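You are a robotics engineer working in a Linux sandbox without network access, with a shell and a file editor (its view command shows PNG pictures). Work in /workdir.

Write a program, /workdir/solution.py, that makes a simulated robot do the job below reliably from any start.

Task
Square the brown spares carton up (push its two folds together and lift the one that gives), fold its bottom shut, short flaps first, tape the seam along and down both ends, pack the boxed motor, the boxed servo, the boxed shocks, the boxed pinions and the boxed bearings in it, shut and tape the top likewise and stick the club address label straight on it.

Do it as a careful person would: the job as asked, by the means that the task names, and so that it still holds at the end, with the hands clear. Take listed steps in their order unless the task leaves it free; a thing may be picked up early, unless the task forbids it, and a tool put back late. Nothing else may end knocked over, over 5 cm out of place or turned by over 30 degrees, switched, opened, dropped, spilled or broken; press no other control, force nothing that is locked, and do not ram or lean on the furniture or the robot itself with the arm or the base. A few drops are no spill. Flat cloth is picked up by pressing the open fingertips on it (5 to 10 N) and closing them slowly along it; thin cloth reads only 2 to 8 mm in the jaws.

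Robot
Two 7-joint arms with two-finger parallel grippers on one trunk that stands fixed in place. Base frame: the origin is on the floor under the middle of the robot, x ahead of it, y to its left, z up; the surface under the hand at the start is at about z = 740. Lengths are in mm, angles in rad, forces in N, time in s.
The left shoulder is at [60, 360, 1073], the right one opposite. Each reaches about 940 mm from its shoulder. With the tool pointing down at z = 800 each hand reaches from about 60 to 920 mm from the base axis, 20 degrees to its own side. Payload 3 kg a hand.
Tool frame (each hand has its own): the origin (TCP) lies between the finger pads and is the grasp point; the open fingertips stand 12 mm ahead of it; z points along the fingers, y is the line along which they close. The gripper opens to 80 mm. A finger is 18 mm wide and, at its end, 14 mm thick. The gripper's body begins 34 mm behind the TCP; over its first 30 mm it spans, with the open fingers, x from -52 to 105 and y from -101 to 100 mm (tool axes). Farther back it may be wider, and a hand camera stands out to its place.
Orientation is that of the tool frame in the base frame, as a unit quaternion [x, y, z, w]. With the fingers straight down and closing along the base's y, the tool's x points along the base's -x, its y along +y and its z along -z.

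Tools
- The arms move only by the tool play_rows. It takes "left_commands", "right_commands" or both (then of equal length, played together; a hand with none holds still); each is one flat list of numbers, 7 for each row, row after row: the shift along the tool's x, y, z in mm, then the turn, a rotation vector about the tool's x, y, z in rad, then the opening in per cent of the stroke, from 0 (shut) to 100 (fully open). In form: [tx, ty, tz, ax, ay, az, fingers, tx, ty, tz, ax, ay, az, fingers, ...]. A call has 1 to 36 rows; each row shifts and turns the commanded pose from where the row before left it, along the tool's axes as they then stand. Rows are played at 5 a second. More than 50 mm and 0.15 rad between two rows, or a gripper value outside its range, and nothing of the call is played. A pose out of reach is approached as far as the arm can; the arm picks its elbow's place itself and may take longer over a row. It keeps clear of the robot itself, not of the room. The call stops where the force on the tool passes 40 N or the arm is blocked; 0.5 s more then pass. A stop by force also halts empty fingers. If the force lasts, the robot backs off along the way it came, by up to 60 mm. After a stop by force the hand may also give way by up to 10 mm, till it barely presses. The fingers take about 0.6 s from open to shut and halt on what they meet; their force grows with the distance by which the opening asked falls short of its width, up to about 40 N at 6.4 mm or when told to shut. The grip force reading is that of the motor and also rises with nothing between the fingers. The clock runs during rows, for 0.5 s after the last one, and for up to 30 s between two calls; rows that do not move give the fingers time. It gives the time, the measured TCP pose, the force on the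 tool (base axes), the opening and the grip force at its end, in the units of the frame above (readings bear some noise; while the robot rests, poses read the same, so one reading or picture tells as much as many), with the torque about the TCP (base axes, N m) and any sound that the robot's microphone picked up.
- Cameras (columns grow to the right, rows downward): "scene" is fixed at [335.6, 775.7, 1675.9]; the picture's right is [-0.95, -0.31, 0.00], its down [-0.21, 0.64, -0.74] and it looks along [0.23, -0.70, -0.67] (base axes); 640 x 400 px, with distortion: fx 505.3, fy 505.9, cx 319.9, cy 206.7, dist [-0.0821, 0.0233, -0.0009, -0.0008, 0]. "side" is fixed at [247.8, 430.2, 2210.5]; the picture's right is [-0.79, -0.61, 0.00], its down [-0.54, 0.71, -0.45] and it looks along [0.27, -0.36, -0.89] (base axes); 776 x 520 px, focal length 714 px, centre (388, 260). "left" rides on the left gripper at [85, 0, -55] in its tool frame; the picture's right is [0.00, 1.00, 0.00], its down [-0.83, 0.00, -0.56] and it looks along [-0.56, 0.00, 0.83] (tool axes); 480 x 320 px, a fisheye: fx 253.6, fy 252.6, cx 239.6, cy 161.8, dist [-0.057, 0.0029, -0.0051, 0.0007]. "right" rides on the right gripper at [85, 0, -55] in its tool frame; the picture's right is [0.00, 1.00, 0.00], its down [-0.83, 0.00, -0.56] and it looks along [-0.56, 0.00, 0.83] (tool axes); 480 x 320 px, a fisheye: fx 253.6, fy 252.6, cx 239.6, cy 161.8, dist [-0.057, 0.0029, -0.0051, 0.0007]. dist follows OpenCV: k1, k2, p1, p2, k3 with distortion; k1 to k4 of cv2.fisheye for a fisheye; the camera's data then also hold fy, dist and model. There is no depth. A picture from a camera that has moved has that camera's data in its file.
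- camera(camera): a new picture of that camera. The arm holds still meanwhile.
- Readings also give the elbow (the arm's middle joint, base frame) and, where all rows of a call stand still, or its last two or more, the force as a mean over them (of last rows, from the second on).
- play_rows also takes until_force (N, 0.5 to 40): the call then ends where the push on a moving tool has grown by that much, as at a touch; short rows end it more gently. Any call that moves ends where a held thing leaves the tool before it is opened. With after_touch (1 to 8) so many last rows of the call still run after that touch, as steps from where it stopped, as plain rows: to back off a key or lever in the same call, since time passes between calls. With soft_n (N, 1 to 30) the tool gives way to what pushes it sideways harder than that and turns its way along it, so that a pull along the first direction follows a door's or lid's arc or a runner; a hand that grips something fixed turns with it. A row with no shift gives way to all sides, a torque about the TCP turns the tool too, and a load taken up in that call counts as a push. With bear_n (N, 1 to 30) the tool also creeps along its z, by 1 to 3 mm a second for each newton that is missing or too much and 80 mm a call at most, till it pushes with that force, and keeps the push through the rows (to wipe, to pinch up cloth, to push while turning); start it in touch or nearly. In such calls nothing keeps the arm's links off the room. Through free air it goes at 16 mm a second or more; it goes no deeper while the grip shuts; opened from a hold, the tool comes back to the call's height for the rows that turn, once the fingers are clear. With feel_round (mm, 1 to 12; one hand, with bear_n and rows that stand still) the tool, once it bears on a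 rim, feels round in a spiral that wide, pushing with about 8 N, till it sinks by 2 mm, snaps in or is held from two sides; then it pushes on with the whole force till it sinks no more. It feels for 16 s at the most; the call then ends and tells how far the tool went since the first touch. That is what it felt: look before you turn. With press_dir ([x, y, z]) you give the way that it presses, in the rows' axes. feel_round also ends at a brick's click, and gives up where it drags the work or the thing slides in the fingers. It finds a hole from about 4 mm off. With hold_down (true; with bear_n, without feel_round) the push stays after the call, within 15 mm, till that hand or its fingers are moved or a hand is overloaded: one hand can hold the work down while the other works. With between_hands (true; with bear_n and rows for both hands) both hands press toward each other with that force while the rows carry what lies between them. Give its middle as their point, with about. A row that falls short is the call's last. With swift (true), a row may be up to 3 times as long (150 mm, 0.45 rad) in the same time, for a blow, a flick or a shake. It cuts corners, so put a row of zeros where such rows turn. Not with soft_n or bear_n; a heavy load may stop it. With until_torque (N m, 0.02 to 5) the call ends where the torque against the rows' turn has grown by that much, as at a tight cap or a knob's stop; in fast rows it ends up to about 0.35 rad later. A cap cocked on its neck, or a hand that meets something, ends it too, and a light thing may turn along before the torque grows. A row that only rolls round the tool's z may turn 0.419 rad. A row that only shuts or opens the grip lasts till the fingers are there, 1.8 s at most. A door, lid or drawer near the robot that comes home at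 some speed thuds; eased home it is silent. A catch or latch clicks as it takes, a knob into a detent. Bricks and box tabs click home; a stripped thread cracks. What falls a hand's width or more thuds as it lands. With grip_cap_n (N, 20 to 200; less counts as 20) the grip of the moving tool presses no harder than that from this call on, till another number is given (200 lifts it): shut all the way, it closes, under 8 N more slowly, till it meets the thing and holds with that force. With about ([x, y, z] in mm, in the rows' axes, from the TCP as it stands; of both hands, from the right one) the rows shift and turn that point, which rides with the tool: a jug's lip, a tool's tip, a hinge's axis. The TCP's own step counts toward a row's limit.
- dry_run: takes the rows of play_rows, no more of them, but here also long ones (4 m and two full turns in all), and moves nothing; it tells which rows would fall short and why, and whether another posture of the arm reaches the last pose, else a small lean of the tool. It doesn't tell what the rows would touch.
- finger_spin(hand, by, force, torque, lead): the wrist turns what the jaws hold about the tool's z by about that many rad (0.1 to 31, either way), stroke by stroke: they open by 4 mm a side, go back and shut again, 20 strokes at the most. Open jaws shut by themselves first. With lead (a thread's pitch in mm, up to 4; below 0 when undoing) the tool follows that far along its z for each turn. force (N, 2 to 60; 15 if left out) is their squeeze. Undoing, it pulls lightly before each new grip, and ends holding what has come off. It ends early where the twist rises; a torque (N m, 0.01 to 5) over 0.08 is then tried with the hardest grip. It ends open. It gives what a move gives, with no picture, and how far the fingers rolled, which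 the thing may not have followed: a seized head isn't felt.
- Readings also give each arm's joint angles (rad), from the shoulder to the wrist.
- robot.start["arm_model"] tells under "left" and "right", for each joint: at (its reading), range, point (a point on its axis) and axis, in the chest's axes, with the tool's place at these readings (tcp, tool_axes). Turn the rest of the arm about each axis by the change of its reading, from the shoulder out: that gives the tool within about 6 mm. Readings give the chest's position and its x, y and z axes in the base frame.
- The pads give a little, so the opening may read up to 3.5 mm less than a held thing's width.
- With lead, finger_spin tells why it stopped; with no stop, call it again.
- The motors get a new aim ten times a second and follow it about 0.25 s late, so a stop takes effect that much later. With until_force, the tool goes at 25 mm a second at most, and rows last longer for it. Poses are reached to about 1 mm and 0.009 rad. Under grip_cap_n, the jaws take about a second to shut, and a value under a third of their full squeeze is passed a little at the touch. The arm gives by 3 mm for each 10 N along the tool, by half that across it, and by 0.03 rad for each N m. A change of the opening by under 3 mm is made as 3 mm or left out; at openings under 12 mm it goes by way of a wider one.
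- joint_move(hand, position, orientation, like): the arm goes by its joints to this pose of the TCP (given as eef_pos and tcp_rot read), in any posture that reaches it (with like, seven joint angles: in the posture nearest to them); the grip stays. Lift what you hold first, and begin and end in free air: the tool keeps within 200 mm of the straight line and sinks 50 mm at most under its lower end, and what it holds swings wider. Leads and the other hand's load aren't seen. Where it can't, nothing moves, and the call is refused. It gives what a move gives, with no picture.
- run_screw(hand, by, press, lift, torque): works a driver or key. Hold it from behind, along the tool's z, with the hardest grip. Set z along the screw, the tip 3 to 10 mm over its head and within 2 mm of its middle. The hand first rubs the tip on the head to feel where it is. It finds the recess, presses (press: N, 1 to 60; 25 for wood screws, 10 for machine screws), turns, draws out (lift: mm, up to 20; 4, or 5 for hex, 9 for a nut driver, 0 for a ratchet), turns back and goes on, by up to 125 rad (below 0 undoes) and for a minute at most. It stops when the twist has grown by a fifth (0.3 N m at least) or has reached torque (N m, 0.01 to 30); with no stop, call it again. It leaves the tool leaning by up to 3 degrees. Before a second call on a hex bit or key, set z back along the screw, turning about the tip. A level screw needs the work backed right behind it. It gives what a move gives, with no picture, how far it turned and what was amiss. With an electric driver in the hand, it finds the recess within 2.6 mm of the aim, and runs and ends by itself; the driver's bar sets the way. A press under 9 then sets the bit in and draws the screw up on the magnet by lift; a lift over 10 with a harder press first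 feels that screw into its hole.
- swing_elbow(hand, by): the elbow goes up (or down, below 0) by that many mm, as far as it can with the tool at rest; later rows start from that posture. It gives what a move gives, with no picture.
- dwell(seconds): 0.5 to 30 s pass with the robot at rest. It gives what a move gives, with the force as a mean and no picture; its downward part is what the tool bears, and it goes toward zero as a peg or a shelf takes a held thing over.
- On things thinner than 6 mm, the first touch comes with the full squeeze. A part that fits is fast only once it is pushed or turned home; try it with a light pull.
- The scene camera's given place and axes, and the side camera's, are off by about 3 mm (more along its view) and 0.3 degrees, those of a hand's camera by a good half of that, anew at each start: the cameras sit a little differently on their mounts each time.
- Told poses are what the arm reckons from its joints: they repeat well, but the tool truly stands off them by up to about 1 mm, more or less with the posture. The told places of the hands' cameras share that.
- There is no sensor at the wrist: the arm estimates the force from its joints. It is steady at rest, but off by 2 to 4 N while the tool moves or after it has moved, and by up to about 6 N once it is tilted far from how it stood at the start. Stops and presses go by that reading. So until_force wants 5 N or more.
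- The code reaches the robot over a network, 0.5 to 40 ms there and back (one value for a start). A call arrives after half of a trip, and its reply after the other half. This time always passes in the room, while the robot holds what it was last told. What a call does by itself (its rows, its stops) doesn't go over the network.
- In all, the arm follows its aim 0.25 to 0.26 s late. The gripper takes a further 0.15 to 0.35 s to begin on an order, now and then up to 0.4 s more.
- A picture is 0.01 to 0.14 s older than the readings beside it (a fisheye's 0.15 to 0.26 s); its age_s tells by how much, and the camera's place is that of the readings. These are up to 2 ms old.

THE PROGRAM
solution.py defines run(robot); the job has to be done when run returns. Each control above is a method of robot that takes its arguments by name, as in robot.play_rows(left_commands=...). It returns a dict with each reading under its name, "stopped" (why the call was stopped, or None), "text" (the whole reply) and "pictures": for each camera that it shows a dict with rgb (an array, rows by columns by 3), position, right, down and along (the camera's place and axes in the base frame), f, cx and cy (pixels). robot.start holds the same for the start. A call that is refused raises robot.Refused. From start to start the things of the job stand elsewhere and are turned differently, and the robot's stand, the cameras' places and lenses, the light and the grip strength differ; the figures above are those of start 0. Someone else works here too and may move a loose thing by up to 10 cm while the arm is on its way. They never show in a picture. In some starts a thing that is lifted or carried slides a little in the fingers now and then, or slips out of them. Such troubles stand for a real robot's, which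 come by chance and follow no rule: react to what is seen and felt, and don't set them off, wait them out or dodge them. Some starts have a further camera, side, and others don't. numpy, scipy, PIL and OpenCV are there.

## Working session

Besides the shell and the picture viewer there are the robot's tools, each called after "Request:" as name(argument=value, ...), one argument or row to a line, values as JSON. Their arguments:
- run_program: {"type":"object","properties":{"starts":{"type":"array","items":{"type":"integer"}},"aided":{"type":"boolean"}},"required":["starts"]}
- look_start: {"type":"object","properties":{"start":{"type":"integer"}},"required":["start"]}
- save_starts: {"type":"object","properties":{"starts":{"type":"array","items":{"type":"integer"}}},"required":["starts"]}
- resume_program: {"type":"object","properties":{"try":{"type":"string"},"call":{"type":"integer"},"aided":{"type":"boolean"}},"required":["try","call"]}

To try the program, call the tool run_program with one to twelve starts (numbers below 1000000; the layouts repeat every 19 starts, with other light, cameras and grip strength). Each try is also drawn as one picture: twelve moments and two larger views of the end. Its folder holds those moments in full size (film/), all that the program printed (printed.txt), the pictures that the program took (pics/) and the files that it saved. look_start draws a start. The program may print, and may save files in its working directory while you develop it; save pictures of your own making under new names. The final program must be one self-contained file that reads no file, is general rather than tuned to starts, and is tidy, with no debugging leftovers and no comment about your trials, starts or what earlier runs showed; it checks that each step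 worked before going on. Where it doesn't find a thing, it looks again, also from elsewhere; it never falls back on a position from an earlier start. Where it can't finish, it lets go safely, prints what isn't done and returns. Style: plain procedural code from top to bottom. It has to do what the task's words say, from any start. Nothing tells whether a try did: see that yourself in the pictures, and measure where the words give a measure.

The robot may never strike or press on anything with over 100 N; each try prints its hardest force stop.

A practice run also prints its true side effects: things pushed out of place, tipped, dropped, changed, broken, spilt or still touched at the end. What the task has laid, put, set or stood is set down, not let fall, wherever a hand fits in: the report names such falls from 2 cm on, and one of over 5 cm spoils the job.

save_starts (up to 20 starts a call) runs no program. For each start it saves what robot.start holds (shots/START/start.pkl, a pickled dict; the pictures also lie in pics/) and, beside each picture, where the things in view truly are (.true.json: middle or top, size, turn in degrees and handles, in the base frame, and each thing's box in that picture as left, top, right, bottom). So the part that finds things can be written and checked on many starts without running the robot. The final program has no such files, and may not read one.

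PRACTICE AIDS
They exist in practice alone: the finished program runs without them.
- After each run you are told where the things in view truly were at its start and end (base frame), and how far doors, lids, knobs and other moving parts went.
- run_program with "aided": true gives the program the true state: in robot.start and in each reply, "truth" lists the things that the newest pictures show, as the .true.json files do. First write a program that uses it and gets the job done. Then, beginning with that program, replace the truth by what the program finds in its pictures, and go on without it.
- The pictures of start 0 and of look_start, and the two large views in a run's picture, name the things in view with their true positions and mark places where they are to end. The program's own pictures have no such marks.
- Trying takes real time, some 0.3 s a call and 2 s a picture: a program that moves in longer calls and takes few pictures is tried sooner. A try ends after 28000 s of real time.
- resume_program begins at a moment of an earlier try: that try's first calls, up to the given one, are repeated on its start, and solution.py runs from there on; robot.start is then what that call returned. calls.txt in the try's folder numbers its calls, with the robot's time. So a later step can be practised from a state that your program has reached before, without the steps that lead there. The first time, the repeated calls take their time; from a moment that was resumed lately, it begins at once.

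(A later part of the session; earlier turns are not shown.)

```bash
cd /workdir && cat runs/064_start8/log.txt | cut -c1-220 | head -150; ls runs/064_start8; wc -l base.py steps.py see.py plan.py dev.py
```

```text
== 0 find the things call 0
== 1 make room call 13
box motor [484. 190.] 128 0.93
park motor left [450 224] 135 0.2
box pinions [421.  64.] 43 0.86
park pinions left [380  84] 135 0.2
box shocks [709. 104.] 34 0.94
park shocks left [750  94] 0 0.4
box servo [606. 144.] 140 0.89
park servo left [380 164] 225 0.2
box bearings [764. -74.] 108 0.83
park bearings left [430 314] 270 0.2
== 2 lay the flat carton across call 85
carton [ 543. -156.  750.] -91.7 0.47 off [-6. -4.]
  truth I[504, -81, 813] y-92 Kbf=0 Ktf=0 Kw=178 fbf=0 ftf=0 ltf=0 lw=2 rtf=0 rw=2 | L [ 0 -1 -1] R [-1  0  0]
== 3 square it up call 91
squeezed I[505, -85, 813] y-92 Kbf=0 Kw=178 fbf=0 lbf=0 ltf=0 lw=2 rbf=0 rtf=0 rw=2 | L [ 0 13  3] R [  0 -16  -1]
20 I[505, -85, 813] y-92 Kbf=0 Kw=159 fbf=0 lbf=0 ltf=0 lw=21 rbf=0 rtf=0 rw=21 | L [ 1 10  2] R [  0 -11   1]
100 I[505, -83, 813] y-92 Kbf=0 Ktf=0 Kw=81 lbf=0 ltf=0 lw=99 rbf=0 rtf=0 rw=99 | L [1 0 0] R [-4  0 23]
free I[505, -83, 813] y-92 Kbf=0 Ktf=0 Kw=81 lw=99 rbf=0 rtf=0 rw=99 | L [0 0 1] R [-4  0 22]
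most I[504, -89, 813] y-92 Kbf=0 Ktf=0 Kw=46 fbf=0 ftf=0 rbf=0 rtf=0 rw=134 | L [0 0 1] R [-1  1  5]
120 I[504, -91, 813] y-92 Kbf=0 Ktf=0 Kw=57 fbf=0 lw=123 rbf=0 rtf=0 rw=123 | L [0 0 1] R [0 3 2]
90 I[504, -92, 813] y-92 Kbf=0 Ktf=0 Kw=86 lw=94 rbf=0 rtf=0 rw=94 | L [0 0 1] R [1 2 2]
done I[504, -92, 813] y-92 Kbf=0 Ktf=0 Kw=89 lw=91 rbf=0 rtf=0 rw=91 | L [0 0 1] R [ 0  0 -1]
carton [548. -82. 888.] -91.7 0.32 off [3. 4.]
  truth I[504, -92, 813] y-92 Kbf=0 Ktf=0 Kw=89 lbf=0 ltf=0 lw=91 rbf=0 rtf=0 rw=91 | L [ 0 -1  0] R [-1  1  1]
== 4 stand it bottom up call 112
grip I[506, -81, 814] y-93 Kbf=0 Kw=89 fbf=0 lbf=0 ltf=0 lw=91 rbf=0 rtf=0 rw=91 | L [ 1 10  0] R [ -1 -12  -1]
turned I[558, -75, 918] y-92 Kbf=0 Kw=90 fbf=0 lbf=0 ltf=0 lw=90 rbf=0 rtf=0 rw=90 | L [ 1 10  1] R [ -1 -13   0]
down I[558, -75, 906] y-92 Kbf=0 Kw=90 fbf=0 lbf=0 ltf=0 lw=90 rbf=0 rtf=0 rw=90 | L [ 0 10 10] R [ -2 -12   7]
carton [555. -75. 912.] 87.7 0.43 off [-3.  0.]
  truth C[486, -73, 861] y-92 t90 I[558, -75, 906] y-92 Kbf=0 Ktf=1 Kw=90 fbf=0 lbf=0 lw=90 rbf=0 rw=90 | L [ 1 -1  0] R [0 0 1]
 [[0.0, 0.8, 0.9, 1.3, -0.6, 1.3, -0.7], [0.2, -0.4, -0.2, 2.5, -0.1, 1.1, -0.7]] [[-1.0, 1.0, 2.0], [-0.0, 1.0, -1.0]]
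grip C[483, -69, 862] y-93 t90 I[554, -72, 906] y-93 Kbf=0 Ktf=1 Kw=91 fbf=0 lbf=0 lw=89 rbf=0 rw=89 | L [-1 -1  0] R [1 0 1]
turned C[535, -146, 861] y0 t90 I[535, -75, 906] y0 Kbf=0 Ktf=0 Kw=98 fbf=0 lbf=0 lw=82 rbf=0 rw=82 | L [ 2  1 -1] R [1 0 0]
off C[535, -145, 861] y0 t90 I[535, -73, 906] y0 Kbf=0 Ktf=0 Kw=98 fbf=0 lbf=0 lw=82 rbf=0 rw=82 | L [ 0 -1  0] R [1 0 0]
carton [553. -73. 912.] -1.3 0.36 off [-5.  3.]
  truth C[535, -145, 861] y0 t90 I[535, -73, 906] y0 Kbf=0 Kw=98 fbf=0 lbf=0 lw=82 rbf=0 rtf=0 rw=82 | L [ 1  0 -1] R [0 1 0]
 [[-0.1, 0.2, 0.7, 2.1, 0.4, 0.7, -1.3], [0.5, -0.0, -0.2, 2.3, 0.7, 0.8, -1.6]] [[-0.0, -1.0, 2.0], [-1.0, 1.0, -1.0]]
in C[535, -145, 861] y-1 t90 I[536, -73, 906] y-1 Kbf=-1 Kw=98 fbf=0 ftf=1 lbf=0 lw=82 rbf=0 rw=82 | L [0 0 1] R [1 0 2]
most C[537, -143, 861] y-2 t90 I[539, -72, 906] y-2 Kbf=-91 Ktf=0 Kw=95 fbf=-94 ftf=0 lbf=0 rbf=0 rw=85 | L [ 0 -2  4] R [0 2 5]
out C[536, -143, 861] y-2 t90 I[539, -71, 906] y-2 Kbf=-47 Kw=95 fbf=-49 ftf=0 lbf=0 lw=85 rbf=0 rw=85 | L [-1 -1  0] R [ 1 -1 -1]
== 5 fold the bottom call 149
carton [548. -72. 912.] -2.0 0.36 off [-5.  2.]
  truth C[536, -143, 861] y-2 t90 I[539, -71, 906] y-2 Kbf=-47 Kw=95 fbf=-49 lbf=0 lw=85 rbf=0 rtf=0 rw=85 | L [1 0 0] R [1 0 1]
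 [[-0.5, -0.3, 1.4, 2.3, 0.4, 0.9, 0.6], [0.4, 0.7, -0.0, 1.2, 0.0, 1.3, -2.7]] [[-1.0, 2.0, 2.0], [-0.0, -0.0, -1.0]]
in C[536, -143, 861] y-2 t90 I[539, -71, 906] y-2 Kw=95 fbf=-49 lbf=0 ltf=0 lw=85 rbf=0 rtf=0 rw=85 | L [ 0 -1 -1] R [0 0 2]
0 C[542, -144, 862] y-2 t90 I[544, -72, 906] y-2 Kbf=-47 Kw=92 fbf=-48 lbf=1 lw=88 rbf=1 rtf=0 rw=88 | L [-1 -1  0] R [1 0 0]
90 C[543, -145, 861] y-1 t90 I[544, -73, 906] y-1 Kbf=-47 Kw=92 fbf=-48 lbf=84 lw=88 rbf=87 rtf=0 rw=88 | L [ 3 -1  5] R [-1  2  7]
most C[543, -144, 861] y-1 t90 I[544, -73, 906] y-1 Kbf=-61 Kw=92 lbf=140 ltf=0 lw=88 rbf=148 rtf=0 rw=88 | L [ 4 -1  8] R [-4  2  8]
60 C[544, -145, 861] y-1 t90 I[545, -73, 906] y-1 Kbf=-47 Kw=91 fbf=-48 lbf=85 lw=89 rbf=90 rtf=0 rw=89 | L [ 0 -1 -1] R [ 0  0 -1]
out C[544, -145, 861] y-1 t90 I[545, -73, 906] y-1 Kbf=-47 Kw=91 fbf=-48 lbf=85 lw=89 rbf=90 rtf=0 rw=89 | L [ 1 -1  0] R [0 1 0]
carton [542. -73. 912.] -1.0 0.47 off [-6. -2.]
  truth C[544, -145, 861] y-1 t90 I[545, -73, 906] y-1 Kbf=-47 Kw=91 fbf=-48 lbf=85 lw=89 rbf=90 rtf=0 rw=89 | L [-1 -1  0] R [0 0 1]
 [[-0.1, 0.0, 0.5, 2.2, 0.2, 0.9, -1.3], [0.5, -0.1, -0.3, 2.3, 0.2, 0.9, -1.5]] [[1.0, -0.0, 1.0], [-1.0, 1.0, -0.0]]
in C[544, -145, 861] y-1 t90 I[545, -73, 906] y-1 Kbf=-47 Ktf=1 Kw=91 fbf=-48 ftf=0 lbf=85 lw=89 rbf=90 | L [-1 -1  0] R [0 1 2]
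90 C[542, -138, 861] y-1 t90 I[544, -67, 906] y-1 Kbf=86 Kw=91 fbf=87 ftf=2 lbf=90 lw=89 rbf=90 rw=89 | L [-1  5  6] R [-2 -4  9]
out C[541, -138, 861] y-1 t90 I[543, -66, 906] y-1 Kbf=48 Kw=91 fbf=49 ftf=1 lbf=88 lw=89 rbf=90 rw=89 | L [ 1  0 -1] R [0 0 1]
== 6 tape the bottom call 182
carton [612.  34. 912.] -2.0 0.12 off [ 70. 107.]
  truth C[541, -138, 861] y-1 t90 I[543, -66, 906] y-1 Kbf=48 Kw=91 fbf=49 lbf=88 lw=89 rbf=90 rtf=0 rw=89 | L [ 0 -1  0] R [0 0 0]
gun [ 673. -398.  769.] 10.6 0.69
at gun w 44.1 0.1 F [-0.  1.  0.] T -0.1 L [ 0. -0. -0.] [ 1.8  0.9 -0.3]
grip w 22.0 24.2 F [-2.  1.  2.] T -0.4 L [ 0. -0. -0.] [ 1.8  0.9 -0.3]
raised w 21.9 23.6 F [ 0.  0. -6.] T 0.1 L [-0. -1.  1.] [1.8 1.8 0.1]
lifted w 21.9 24.4 F [-1. -2. -7.] T -0.1 L [ 1.  1. -0.] [2.  2.  0.7]
  !! right hand out of reach, approached as far as the arm can: row 10 (row 10: the arm is stretched; short by 9.0 mm and 0.017 rad)
reach [[-0.2, 0.3, 0.8, 2.3, -0.8, 0.5, 1.2], [0.2, 1.4, 0.1, 0.4, 1.8, 1.2, 1.8]] [[-1.0, -1.0, 8.0], [-9.0, -1.0, 37.0]]
Not done: out of reach
calls.txt
film
film.png
log.txt
pics
printed.txt
solution.py
state0.pkl
state1.pkl
state2.pkl
state3.pkl
state4.pkl
state5.pkl
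state6.pkl
  233 base.py
  267 steps.py
  189 see.py
  379 plan.py
   38 dev.py
 1106 total
```

```bash
cd /workdir && cat base.py dev.py mk.sh
```

```text
import numpy as np
import cv2
from scipy.spatial.transform import Rotation as Rot

X, Y, Z = np.eye(3)
TABLE = 740.0
HANDS = ('left', 'right')
SIDE = {'left': 1, 'right': -1}
S = {}


class Failed(Exception):
    pass


def unit(v):
    v = np.asarray(v, float)
    return v / np.linalg.norm(v)


def rot(axis, deg):
    return Rot.from_rotvec(unit(axis) * np.radians(deg)).as_matrix()


def sin(deg):
    return np.sin(np.radians(deg))


def cos(deg):
    return np.cos(np.radians(deg))


def heading(deg):
    return np.array([cos(deg), sin(deg), 0.0])


def wrap(deg, period=360.0):
    return (deg + period / 2) % period - period / 2


def tool(z, x):
    """Tool axes with the fingers along z and the camera toward x."""
    z = unit(z)
    x = unit(np.asarray(x, float) - z * np.dot(x, z))
    return np.column_stack([x, np.cross(z, x), z])


def at(point, R, offset):
    """The pose that puts the tool's point `offset` on `point`."""
    return np.asarray(point, float) - R @ np.asarray(offset, float), R


DOWN = tool(-Z, -X)


def begin(robot):
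    S.update(robot=robot, read=robot.start, heard=[], aim={}, grip={}, model=robot.start.get('arm_model') or MODEL)
    for hand in HANDS:
        S['aim'][hand] = pose(hand)
        S['grip'][hand] = min(80.0, width(hand))


def pose(hand):
    r = S['read']
    return np.array(r[hand + '_eef_pos'], float), Rot.from_quat(r[hand + '_tcp_rot']).as_matrix()


def aim(hand):
    return S['aim'][hand]


def width(hand):
    return S['read'][hand + '_gripper_width']


def force(hand):
    return np.array(S['read'][hand + '_wrist_force'], float)


def heard(reply):
    lines = [line[6:] for line in reply['text'].split('\n') if line.startswith('heard:')]
    return [sound.strip() for line in lines for sound in line.split(',')]


def between(a, b, share):
    turn = Rot.from_matrix(a[1].T @ b[1]).as_rotvec()
    return a[0] + (b[0] - a[0]) * share, a[1] @ Rot.from_rotvec(turn * share).as_matrix()


def gap(a, b):
    return np.linalg.norm(b[0] - a[0]), Rot.from_matrix(a[1].T @ b[1]).magnitude()


def move(left=None, right=None, speed=220.0, spin=0.7, **options):
    """Take the hands through their poses, in step with each other, on straight lines."""
    paths = {h: ([p] if isinstance(p[0], np.ndarray) else list(p)) for h, p in zip(HANDS, (left, right)) if p is not None}
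    legs = max(len(p) for p in paths.values())
    paths = {h: [aim(h)] + p + [p[-1]] * (legs - len(p)) for h, p in paths.items()}
    times = [0.0]
    for k in range(legs):
        gaps = [gap(p[k], p[k + 1]) for p in paths.values()]
        times.append(times[-1] + max(max(d / speed, a / spin, 1e-4) for d, a in gaps))
    count = max(1, int(np.ceil(times[-1] * 5)))
    marks = np.interp(np.linspace(0, times[-1], count + 1)[1:], times, np.arange(legs + 1))
    dense = {h: [between(p[min(int(m), legs - 1)], p[min(int(m), legs - 1) + 1], m - min(int(m), legs - 1))
                 for m in marks] for h, p in paths.items()}
    return play(dense, **options)


def play(dense, **options):
    """Play poses row by row. Returns why the robot stopped, or None."""
    count = len(next(iter(dense.values())))
    size = int(np.ceil(count / np.ceil(count / 36)))
    for first in range(0, count, size):
        commands = {}
        for hand, path in dense.items():
            p, R = aim(hand)
            rows = []
            for q, Q in path[first:first + size]:
                rows += [*(R.T @ (q - p)), *Rot.from_matrix(R.T @ Q).as_rotvec(), S['grip'][hand] / 0.8]
                p, R = q, Q
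            commands[hand + '_commands'] = [float(v) for v in rows]
            S['aim'][hand] = p, R
        S['read'] = S['robot'].play_rows(**commands, **options)
        S['heard'] += heard(S['read'])
        odd = [l for l in S['read']['text'].split('\n') if not l.startswith(('clock', 'left_', 'right_', 'chest', 'left joints', 'right joints'))]
        odd = [l for l in odd if l and not l.startswith(('stops so far','heard'))]
        if odd and not options.get('until_force'): print('  !!', ' | '.join(odd)[:200])
        if 'out of reach' in S['read']['text']:
            joints('reach'); raise Failed('out of reach')
        if S['read']['stopped']:
            for hand in dense:
                S['aim'][hand] = pose(hand)
            return S['read']['stopped']
    return None


def go(hand, target, **options):
    return move(**{hand: target}, **options)


def shifted(hand, by):
    return aim(hand)[0] + by, aim(hand)[1]


def jaws(left=None, right=None):
    """Set the openings in mm and wait for the fingers."""
    asked = {h: w for h, w in zip(HANDS, (left, right)) if w is not None}
    S['grip'].update(asked)
    play({h: [aim(h)] * 4 for h in asked})


def arm(hand, angles):
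    """The tool's pose and the arm's Jacobian at these joint angles."""
    model = S['model'][hand]
    R, t, points, axes = np.eye(3), np.array(S['read']['chest position'], float), [], []
    for point, axis, turn in zip(model['point'], model['axis'], np.subtract(angles, model['at'])):
        points.append(R @ point + t)
        axes.append(R @ axis)
        R = R @ rot(axis, np.degrees(turn))
        t = points[-1] - R @ point
    tcp = R @ model['tcp'] + t
    return tcp, R @ np.transpose(model['tool_axes']), np.hstack([np.cross(axes, tcp - points) / 300, axes]).T


def route(hand, target, steps=24):
    """A straight way to a pose on which the wrist rolls the way round that its range allows."""
    p, R = aim(hand)
    normal = np.cross(R[:, 2], target[1][:, 2])
    tilt = normal / max(np.linalg.norm(normal), 1e-9) * np.arctan2(np.linalg.norm(normal), R[:, 2] @ target[1][:, 2])
    left_over = (Rot.from_rotvec(tilt).as_matrix() @ R).T @ target[1]
    roll = np.degrees(np.arctan2(left_over[1, 0], left_over[0, 0]))
    way = lambda roll: [(p + (target[0] - p) * s, Rot.from_rotvec(tilt * s).as_matrix() @ R @ rot(Z, roll * s))
                        for s in np.linspace(0, 1, steps + 1)[1:]]
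    angles = np.array(S['read'][hand + '_joint angles'], float)
    for q, Q in way(roll):
        tcp, axes, J = arm(hand, angles)
        error = np.r_[(q - tcp) / 300, Rot.from_matrix(Q @ axes.T).as_rotvec()]
        angles += J.T @ np.linalg.solve(J @ J.T + 1e-3 * np.eye(6), error)
    turns = round((angles[6] - np.mean(S['model'][hand]['range'][6])) / (2 * np.pi))
    return way(roll - 360 * turns * np.sign(arm(hand, angles)[2][3:, 6] @ target[1][:, 2]))


def travel(left=None, right=None, **options):
    """Go through free air to these poses."""
    return move(*[None if p is None else route(h, p) for h, p in zip(HANDS, (left, right))], **options)


def camera_pose(eye, target, top):
    """The tool pose that puts the hand's camera at `eye`, looking at `target`, the picture's top toward `top`."""
    along = unit(np.asarray(target, float) - eye)
    down = unit(-np.asarray(top, float) + along * np.dot(top, along))
    R = tool(0.827 * along - 0.562 * down, -0.562 * along - 0.827 * down)
    return at(eye, R, [85, 0, -55])


# ---- dev
MODEL = {'left': {'at': [0.27384, -0.08866, 0.08796, 2.13663, 0.00873, 1.09397, 0.35762], 'range': [[-2.86234, 2.86234], [-1.72788, 1.72788], [-2.86234, 2.86234], [0.10472, 3.03687], [-2.86234, 2.86234], [-0.57596, 3.12414], [-3.64774, 2.07694]], 'point': [[60.0, 360.0, 0.0], [60.0, 360.0, 0.0], [33.1, 367.6, 314.8], [109.9, 338.5, 322.0], [464.7, 205.2, 218.8], [464.7, 205.2, 218.8], [547.0, 174.4, 111.8]], 'axis': [[0.0, 0.0, -1.0], [0.2705, 0.9627, 0.0], [0.0853, -0.024, -0.9961], [0.3536, 0.9354, 0.0078], [-0.832, 0.3107, 0.4595], [0.3498, 0.9368, -0.0001], [0.0007, -0.0002, 1.0]], 'slides': [False, False, False, False, False, False, False], 'tcp': [547.0, 174.4, 11.8], 'tool_axes': [[-1.0, -0.0002, 0.0007], [-0.0001, 1.0, 0.0002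], [-0.0007, 0.0002, -1.0]]}, 'right': {'at': [0.14905, 0.19443, 0.08168, 2.01498, -0.01955, 0.93305, 0.23981], 'range': [[-2.86234, 2.86234], [-1.72788, 1.72788], [-2.86234, 2.86234], [0.10472, 3.03687], [-2.86234, 2.86234], [-0.57596, 3.12414], [-3.64774, 2.07694]], 'point': [[60.0, -360.0, 0.0], [60.0, -360.0, 0.0], [120.4, -350.9, 310.0], [199.1, -332.3, 294.2], [546.8, -248.6, 131.7], [546.8, -248.6, 131.7], [632.3, -227.6, 24.7]], 'axis': [[0.0, 0.0, 1.0], [-0.1485, 0.9889, 0.0], [0.191, 0.0287, 0.9812], [-0.2271, 0.9737, 0.0158], [0.7801, 0.1916, -0.5955], [-0.2385, 0.9711, 0.0], [-0.0001, 0.0, -1.0]], 'slides': [False, False, False, False, False, False, False], 'tcp': [632.3, -227.6, -75.3], 'tool_axes': [[-1.0, -0.001, 0.0001], [-0.001, 1.0, 0.0], [-0.0001, 0.0, -1.0]]}}
def show(tag=''):
    r = S['read']
    out = [tag]
    for t in r.get('truth', []):
        n = t['name']
        if 'carton' in n and 'leaflet' not in n:
            n = n.replace('brown spares carton', '').strip()
            if 'now' in t:
                out.append(''.join(w[0] for w in n.replace('back', 'K').split()) + '=%d' % round(t['now']))
            elif not n:
                out.append('C%s y%d t%d' % ([int(x) for x in t['centre']], t['yaw'], t['tilt']))
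            elif n == 'inside':
                out.append('I%s y%d' % ([int(x) for x in t['top']], t['yaw']))
    print(out[0], ' '.join(sorted(out[1:])), '| L', np.round(force('left')).astype(int), 'R', np.round(force('right')).astype(int))


def joints(tag=''):
    print(tag, [np.round(S['read'][h + '_joint angles'], 1).tolist() for h in HANDS], [np.round(pose(h)[0] - aim(h)[0]).tolist() for h in HANDS])


def snap(*cams):
    for c in cams:
        S['robot'].camera(camera=c)



def truth(name):
    return [t for t in S['read']['truth'] if t['name'] == name][0]


def box_now():
    t = truth('brown spares carton inside'); f = truth('brown spares carton')
    w = [x['now'] for x in S['read']['truth'] if x['name'].endswith(('left wall', 'right wall'))]
    c = np.array([*t['top'][:2], 0.0])
    return c + 70 * cos(w[0] if w else 90) * heading(t['yaw']), t['yaw']


import pickle
RESUME = None
FAKE = False
class Counting:
    def __init__(s, robot, n): s.r, s.n, s.start, s.Refused = robot, n, robot.start, robot.Refused
    def __getattr__(s, k):
        def f(**a):
            s.n += 1
            return getattr(s.r, k)(**a)
        return f
def run(robot):
    robot = Counting(robot, 0); begin(robot); first = 0
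    if RESUME:
        D = pickle.load(open('/workdir/runs/%s/state%d.pkl' % RESUME, 'rb')); first = RESUME[1]; robot.n = D.pop('n')
        if 'views' in D: D['views'] = [develop(v) for v in D['views']]
        S.update(D)
    for k, (name, step) in list(enumerate(STEPS))[first:]:
        if not FAKE:
            D = {a: b for a, b in S.items() if a not in ('robot', 'read')}; D['n'] = robot.n
            if 'views' in D: D['views'] = [{a: b for a, b in v.items() if a == 'rgb' or np.ndim(b) < 2} for v in D['views']]
            pickle.dump(D, open('state%d.pkl' % k, 'wb')); print('== %d %s call %d' % (k, name, robot.n))
        try:
            step()
        except Failed as trouble:
            print('Not done:', trouble); break
    if not FAKE: open('log.txt', 'w').write(''.join(LOG))
LOG = []
_print = print
def print(*a):
    line = ' '.join(str(x) for x in a); LOG.append(line + '\n')
    if FAKE or line.startswith(('Not done', '  !!')): _print(line[:150])
    else: open('log.txt', 'a').write(line + '\n')
def box_check(name, seen, turned, score):
    print('box', name, seen if seen is None else np.round(seen[:2]), round(turned), round(score, 2))
def carton_check(found, near):
    print('carton', np.round(found[0]), round(found[1], 1), round(found[2], 2), 'off', np.round(found[0] - near)[:2]); wait(.5); show('  truth')
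#!/bin/bash
# ./mk.sh [run_folder stage]
cd /workdir; cat base.py steps.py see.py plan.py dev.py > solution.py
if [ -n "$1" ]; then echo "RESUME = ('$1', $2)" >> solution.py; grep "^== $2 " runs/$1/log.txt; fi
python3 -m py_compile solution.py
```

```bash
cd /workdir && cat steps.py
```

```text
CORNER = [-9, 0, 12]
FLAP = 70


def square_up(base, u, top=132):
    """base: the middle of the lower long wall on the table; u: from the fixed fold to the one that gives."""
    hinge = base + 100 * u + 4 * Z

    def stay(t):
        lean = np.interp(t, [0, 35, 75], [10, 10, 24])
        R = tool(-Z * cos(lean) + u * sin(lean), -u)
        squeeze = np.interp(t, [0, 15, 35, 70, 82, 90, 100], [6, 6, 1, -3, -3, -18, -45])
        return at(base + (-100 + squeeze) * u + (0.5 + 18 * sin(lean)) * Z, R, CORNER)

    def give(t):
        R = tool(-Z * cos(10) - u * sin(10), u)
        squeeze = np.interp(t, [0, 15, 35, 80], [6, 6, 2, 0])
        sink = np.interp(t, [0, 30, 70, 81, 98, 112, 130], [-0.5, 0, 3, 11, 11, 5, 3])
        return at(hinge + (140 - sink) * (cos(t) * u + sin(t) * Z) - squeeze * u + 0.5 * Z, R, CORNER)

    a, b = stay(2), give(2)
    S['grip'].update(left=48, right=48)
    move((a[0] - 13 * u + 90 * Z, a[1]), (b[0] + 13 * u + 90 * Z, b[1]))
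    move((a[0] - 13 * u, a[1]), (b[0] + 13 * u, b[1]), speed=100)
    move(a, b, speed=15); show('squeezed')
    ts = np.arange(2, 21, 2)
    move([stay(t) for t in ts], [give(t) for t in ts], speed=20); show('20')
    ts = np.arange(20, 101, 2)
    move([stay(t) for t in ts], [give(t) for t in ts], speed=45); show('100')
    move(shifted('left', 60 * Z - 20 * u), speed=120)
    move(shifted('left', -100 * u + 60 * Z), speed=120); show('free')
    move(right=[give(t) for t in np.arange(100, top + 1, 2)], speed=60); show('most')
    wait(20)
    move(right=[give(t) for t in np.arange(top, 119, -2)], speed=60); show('120')
    move(right=[(give(t)[0]+(120-t)*.3*Z,give(t)[1]) for t in np.arange(120, 89, -2)], speed=40); show('90')
    move(right=shifted('right', 40 * Z), speed=60); show('done')


def flip(middle, e, half, turn, end, tilts, roll0=0):
    """Squeeze the carton between both hands along e (from the right hand to the left one) and roll it about e."""
    def poses(share, reach, lift=True):
        angle = turn * share
        tilt = np.interp(share, np.linspace(0, 1, len(tilts)), tilts)
        x = rot(e, roll0 + angle) @ Z
        c = middle + (end - middle) * share
        out = []
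        for hand in HANDS:
            inward = -SIDE[hand] * e
            R = tool(inward * cos(tilt) - x * sin(tilt), x)
            out.append((c - inward * (reach + 12 * cos(tilt) + 9 * abs(sin(tilt))) + x * 12 * sin(tilt), R))
        return out
    return poses


def turn_over(top, a, end):
    """Squeeze the long walls between both hands and roll the carton over onto its taped bottom."""
    b = np.cross(Z, a)
    poses = flip(top - 67 * Z, b, 74, 180, end, [-18, 0, 25], -180)
    raised = lambda share, reach, up: [(p + up * Z, R) for p, R in poses(share, reach)]
    S['grip'].update(left=50, right=50)
    travel(*raised(0, 135, 190)); joints()
    move(*raised(0, 105, 0), speed=150); joints()
    move(*raised(0, 69, 0), speed=30); show('squeezed')
    shares = np.linspace(0, 1, 19)
    way = [raised(s, 69, np.interp(s, [0, 0.3, 0.6, 1], [35, 85, 85, 25])) for s in shares]
    move(*way[0], speed=50)
    move(*zip(*way), speed=80, spin=0.5); show('turned'); joints()
    move(*raised(1, 69, 0), speed=25); show('down')
    move(*raised(1, 90, 0), speed=40); show('off')
    move(*raised(1, 130, 170))


def pusher(hinge, out, lean, reach, up):
    """Fingertips `reach` outside a hinge and `up` above it, the hand leaning outward."""
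    R = tool(-Z * cos(lean) - out * sin(lean), out)
    return at(hinge + reach * out + up * Z, R, [0, 0, 12])


def on_flap(hinge, out, lean, angle, radius, face=1):
    """Fingertips on a flap that is folded inward by `angle`; face 1 is its outside, -1 its inside."""
    if face * (angle + lean) < 0 and face > 0:
        # The flap leans out farther than the fingers do, so its edge rests against their sides.
        past = FLAP - radius
        return pusher(hinge, out, lean, -FLAP * sin(angle) - past * sin(lean) + 11 * cos(lean),
                      FLAP * cos(angle) - past * cos(lean) - 11 * sin(lean))
    off = face * (2 + 9 * abs(cos(angle + lean)))
    return pusher(hinge, out, lean, -radius * sin(angle) + off * cos(angle), radius * cos(angle) + off * sin(angle))


def both(make, outs, rows, **options):
    return move(*[[make(o, *r) for r in rows] for o in outs], **options)


def wait(seconds):
    S['read'] = S['robot'].dwell(seconds=seconds)


def turn_carton(top, a, end):
    """Pinch the far long flap and draw the standing carton round till its seam points ahead."""
    by = np.degrees(np.arctan2(a[1], -a[0]))
    def grip(share, up):
        along = rot(Z, by * share) @ a
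        return top + (end - top) * share + 72 * np.cross(along, Z) + (54 + up) * Z, tool(-Z, along)
    S['grip'].update(left=40)
    travel(left=grip(0, 60)); joints()
    move(left=grip(0, 0), speed=100)
    jaws(left=0); show('grip')
    move(left=[grip(s, 1) for s in np.linspace(0, 1, 13)], speed=80, spin=0.5); show('turned')
    jaws(left=40)
    move(left=grip(1, 60)); show('off')


def around(top, left, right, far=230, up=190):
    travel(pusher(top, heading(left), 12, far, up), pusher(top, heading(right), 12, far, up))


def spread(rim, out, half, opening, most, seconds):
    """Bend two opposite flaps outward, the left hand's one toward `out`."""
    outs = (out, -out)
    S['grip'].update(left=opening, right=opening)
    inner = 28 if half < 80 else 16
    free = lambda o, reach, up: pusher(rim + half * o, o, inner if reach < 0 else 15, reach, up)
    flap = lambda o, angle, r: on_flap(rim + half * o, o, np.interp(angle, [-70, -15], [10, inner]), angle, r, -1)
    travel(*[free(o, -25, 100) for o in outs]); joints()
    both(free, outs, [(-25, 50)], speed=80); show('in')
    both(flap, outs, [(a, 55) for a in range(-15, -most - 1, -10)], speed=60); show('most')
    wait(seconds)
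    both(flap, outs, [(a, 55) for a in range(10 - most, -24, 10)], speed=80)
    both(free, outs, [(5, 110)], speed=120); show('out')


def fold_short(top, a, most):
    outs = (a, -a)
    S['grip'].update(left=60, right=60)
    free = lambda o, reach, up: pusher(top + 102 * o - 4 * Z, o, 3 if reach else 18, reach, up)
    flap = lambda o, angle: on_flap(top + 102 * o - 4 * Z, o, np.interp(angle, [-70, 0, 70, 100, 150], [3, 8, 22, 22, 17]), angle,
                                    np.interp(angle, [0, 70, 130], [52, 42, 36]))
    travel(*[free(o, 86, 95) for o in outs]); joints()
    both(free, outs, [(86, 6)], speed=100); show('in')
    both(flap, outs, [(t,) for t in range(-70, 1, 10)], speed=60); show('0')
    both(flap, outs, [(t,) for t in range(0, 91, 10)], speed=60); show('90')
    both(flap, outs, [(t,) for t in np.linspace(90, most, 7)], speed=40); show('most')
    wait(12)
    both(flap, outs, [(t,) for t in np.linspace(most, 50, 10)], speed=50); show('60')
    both(free, outs, [(0, 110)], speed=120); show('out')


def fold_long(top, b, loaded):
    """Flaps that are spread wide are scooped up from below; that would lift the empty carton, whose flaps get a level push."""
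    outs, lean = (b, -b), 30 if loaded else 12
    S['grip'].update(left=80, right=80)
    free = lambda o, reach, up: pusher(top + 72 * o, o, lean, reach, up)
    flap = lambda o, angle: on_flap(top + 72 * o, o, np.interp(angle, [0, 60], [lean, 35]), angle, 43)
    travel(*[free(o, 100 if loaded else 78, 110) for o in outs]); joints()
    if loaded:
        both(free, outs, [(95, -25)], speed=100); show('in')
        both(flap, outs, [(t,) for t in range(-88, 0, 8)], speed=60); show('0')
    else:
        both(free, outs, [(78, 32)], speed=100); show('in')
        both(free, outs, [(30, 38)], speed=60)
    both(flap, outs, [(t,) for t in range(0, 93, 4)], speed=50); show('90')
    wait(10)
    both(flap, outs, [(t,) for t in range(90, 19, -10)], speed=60)
    both(free, outs, [(20, 110)], speed=120); show('out')


GUN_TILT = 15
GUN_GRIP = np.array([-35.0, -18.0, 2.0]), tool([-sin(GUN_TILT), 0, -cos(GUN_TILT)], -X)
ROLLER = np.array([141.5, -51.0, 0.0])


def gun_pose(point, a, lean):
    """The hand's pose that has the roller's middle at a point and the handle leaning back against a."""
    gx, gy = a * sin(lean) - Z * cos(lean), a * cos(lean) + Z * sin(lean)
    G = np.column_stack([gx, gy, np.cross(gx, gy)])
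    return point + G @ (GUN_GRIP[0] - ROLLER), G @ GUN_GRIP[1]


def gun_raised(centre, yaw, share):
    """The hand's pose with the gun turned that share of the way to upright, its nose drawn back along the table."""
    nose, flat = np.array([141.5, -51.0, -27.0]), rot(Z, yaw)
    upright = gun_pose(Z, X, 0)[1] @ GUN_GRIP[1].T
    G = between((Z, flat), (Z, upright), share)[1]
    spot = np.array([*centre[:2], 767.0]) + flat @ nose + [-330 * share, 80 * share, 12 * np.hypot(*G[2, :2]) + min(30 * share, 1.5)]
    return spot + G @ (GUN_GRIP[0] - nose), G @ GUN_GRIP[1]


def take_gun(centre, yaw):
    """Grip the handle hard against the roll, and stand the gun on its nose so that its weight cannot twist it in the jaws."""
    centre = centre + 3 * heading(yaw)[:2]
    p, R = gun_raised(centre, yaw, 0)
    behind = p - 13 * heading(yaw)
    S['grip'].update(right=44)
    travel(right=(behind + 200 * Z, R))
    move(right=(behind + 30 * Z, R), speed=150)
    move(right=[(behind, R), (p, R)], speed=40); g('at gun')
    jaws(right=0); g('grip')
    move(right=[gun_raised(centre, yaw, t) for t in np.linspace(0, 0.6, 13)], speed=100, spin=0.4); g('raised')
    move(right=gun_pose(np.array([centre[0] - 90, centre[1] + 70, 900]), X, 0), speed=150); g('lifted')
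    return centre, yaw


def put_gun(centre, yaw):
    travel(right=gun_pose(np.array([centre[0] - 90, centre[1] + 70, 900]), X, 0))
    move(right=gun_raised(centre, yaw, 0.6), speed=120)
    move(right=[gun_raised(centre, yaw, t) for t in np.linspace(0.6, 0, 13)], speed=100, spin=0.4); g('down')
    jaws(right=44)
    move(right=shifted('right', -8 * heading(yaw)), speed=60)
    move(right=shifted('right', 200 * Z))


def tape_wall(edge, out, a, lean, depths, press):
    """Roll along an end wall, pressing harder at each stretch until the tape is heard to come off the roll."""
    for depth in depths:
        S['heard'] = []
        for _ in range(8):
            move(right=gun_pose(edge - depth * Z + (12 - press) * out, a, lean), speed=40); g('%d %.1f %s' % (depth, press, S['heard']))
            if 'rip' in S['heard']:
                break
            press += 1.5
        else:
            raise Failed('the tape does not take on an end wall')


def tape(top, a):
    b = np.cross(Z, a)
    face = top + 2 * Z
    roller = lambda along, up, lean: gun_pose(face + along * a + up * Z, a, lean)
    across = lambda up: pusher(top - 78 * a, -a, 20, 0, up)
    beside = lambda reach, up: pusher(top + 58 * b, b, 40, reach, up)
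    S['grip'].update(left=60)
    travel(left=across(90))
    move(left=[across(50), across(-3)], speed=50)
    travel(right=roller(130, 70, -15))
    move(right=[roller(128, 0, -35), roller(125, -52, -42)], speed=80)
    tape_wall(face + 104 * a, a, a, -42, (47, 31, 10), 0)
    move(right=[roller(104 + 14 * cos(t), 14 * sin(t), t * 0.52 - 42) for t in range(0, 91, 15)] + [roller(92, 16, 5)], speed=60)
    S['heard'], free, up = [], force('right')[2], 14.0
    for _ in range(8):
        move(right=roller(90, up, 5), speed=20); g('top %.1f' % up)
        push = force('right')[2] - free
        up -= np.clip((9 - push) / 2.4, -3, 2.5)
        if push > 5:
            break
    move(right=roller(25, up, 5), speed=40); g('mid %s' % S['heard'])
    move(left=shifted('left', 25 * Z), speed=60)
    move(left=shifted('left', 50 * Z + 120 * b - 20 * a))
    travel(left=beside(30, 60))
    move(left=[beside(0, 25), beside(0, -1)], speed=40)
    move(right=roller(-98, up, 5), speed=40); g('end %s' % S['heard'])
    radius = up + 3.5
    move(right=[roller(-104 - radius * sin(t), radius * cos(t), 5 + t * 0.77) for t in range(0, 91, 15)], speed=80); g('corner')
    tape_wall(face - 104 * a, -a, a, 75, (10, 31, 47), 18 - radius)
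    S['heard'] = []
    move(right=roller(-102 - radius, -60, 45), speed=60)
    move(right=roller(-102 - radius, -60, 35), speed=20); g('blade')
    move(right=roller(-102 - radius, -44, 38), speed=25); g('cut %s' % S['heard'])
    move(right=[roller(-145, -40, 38), roller(-145, 70, 20)], speed=120); g('away %s' % S['heard'])
    move(left=shifted('left', 25 * Z), speed=60)
    move(left=shifted('left', 60 * Z + 100 * b))


def g(tag):
    r=S['read']
    print(tag,'w',r['right_gripper_width'],r['right_grasp_force'],'F',np.round(force('right')),'T',np.round(r['right_ft_torque'],1)[1],'L',np.round(force('left')), np.round(r['right_joint angles'],1)[[3,5,6]])
```

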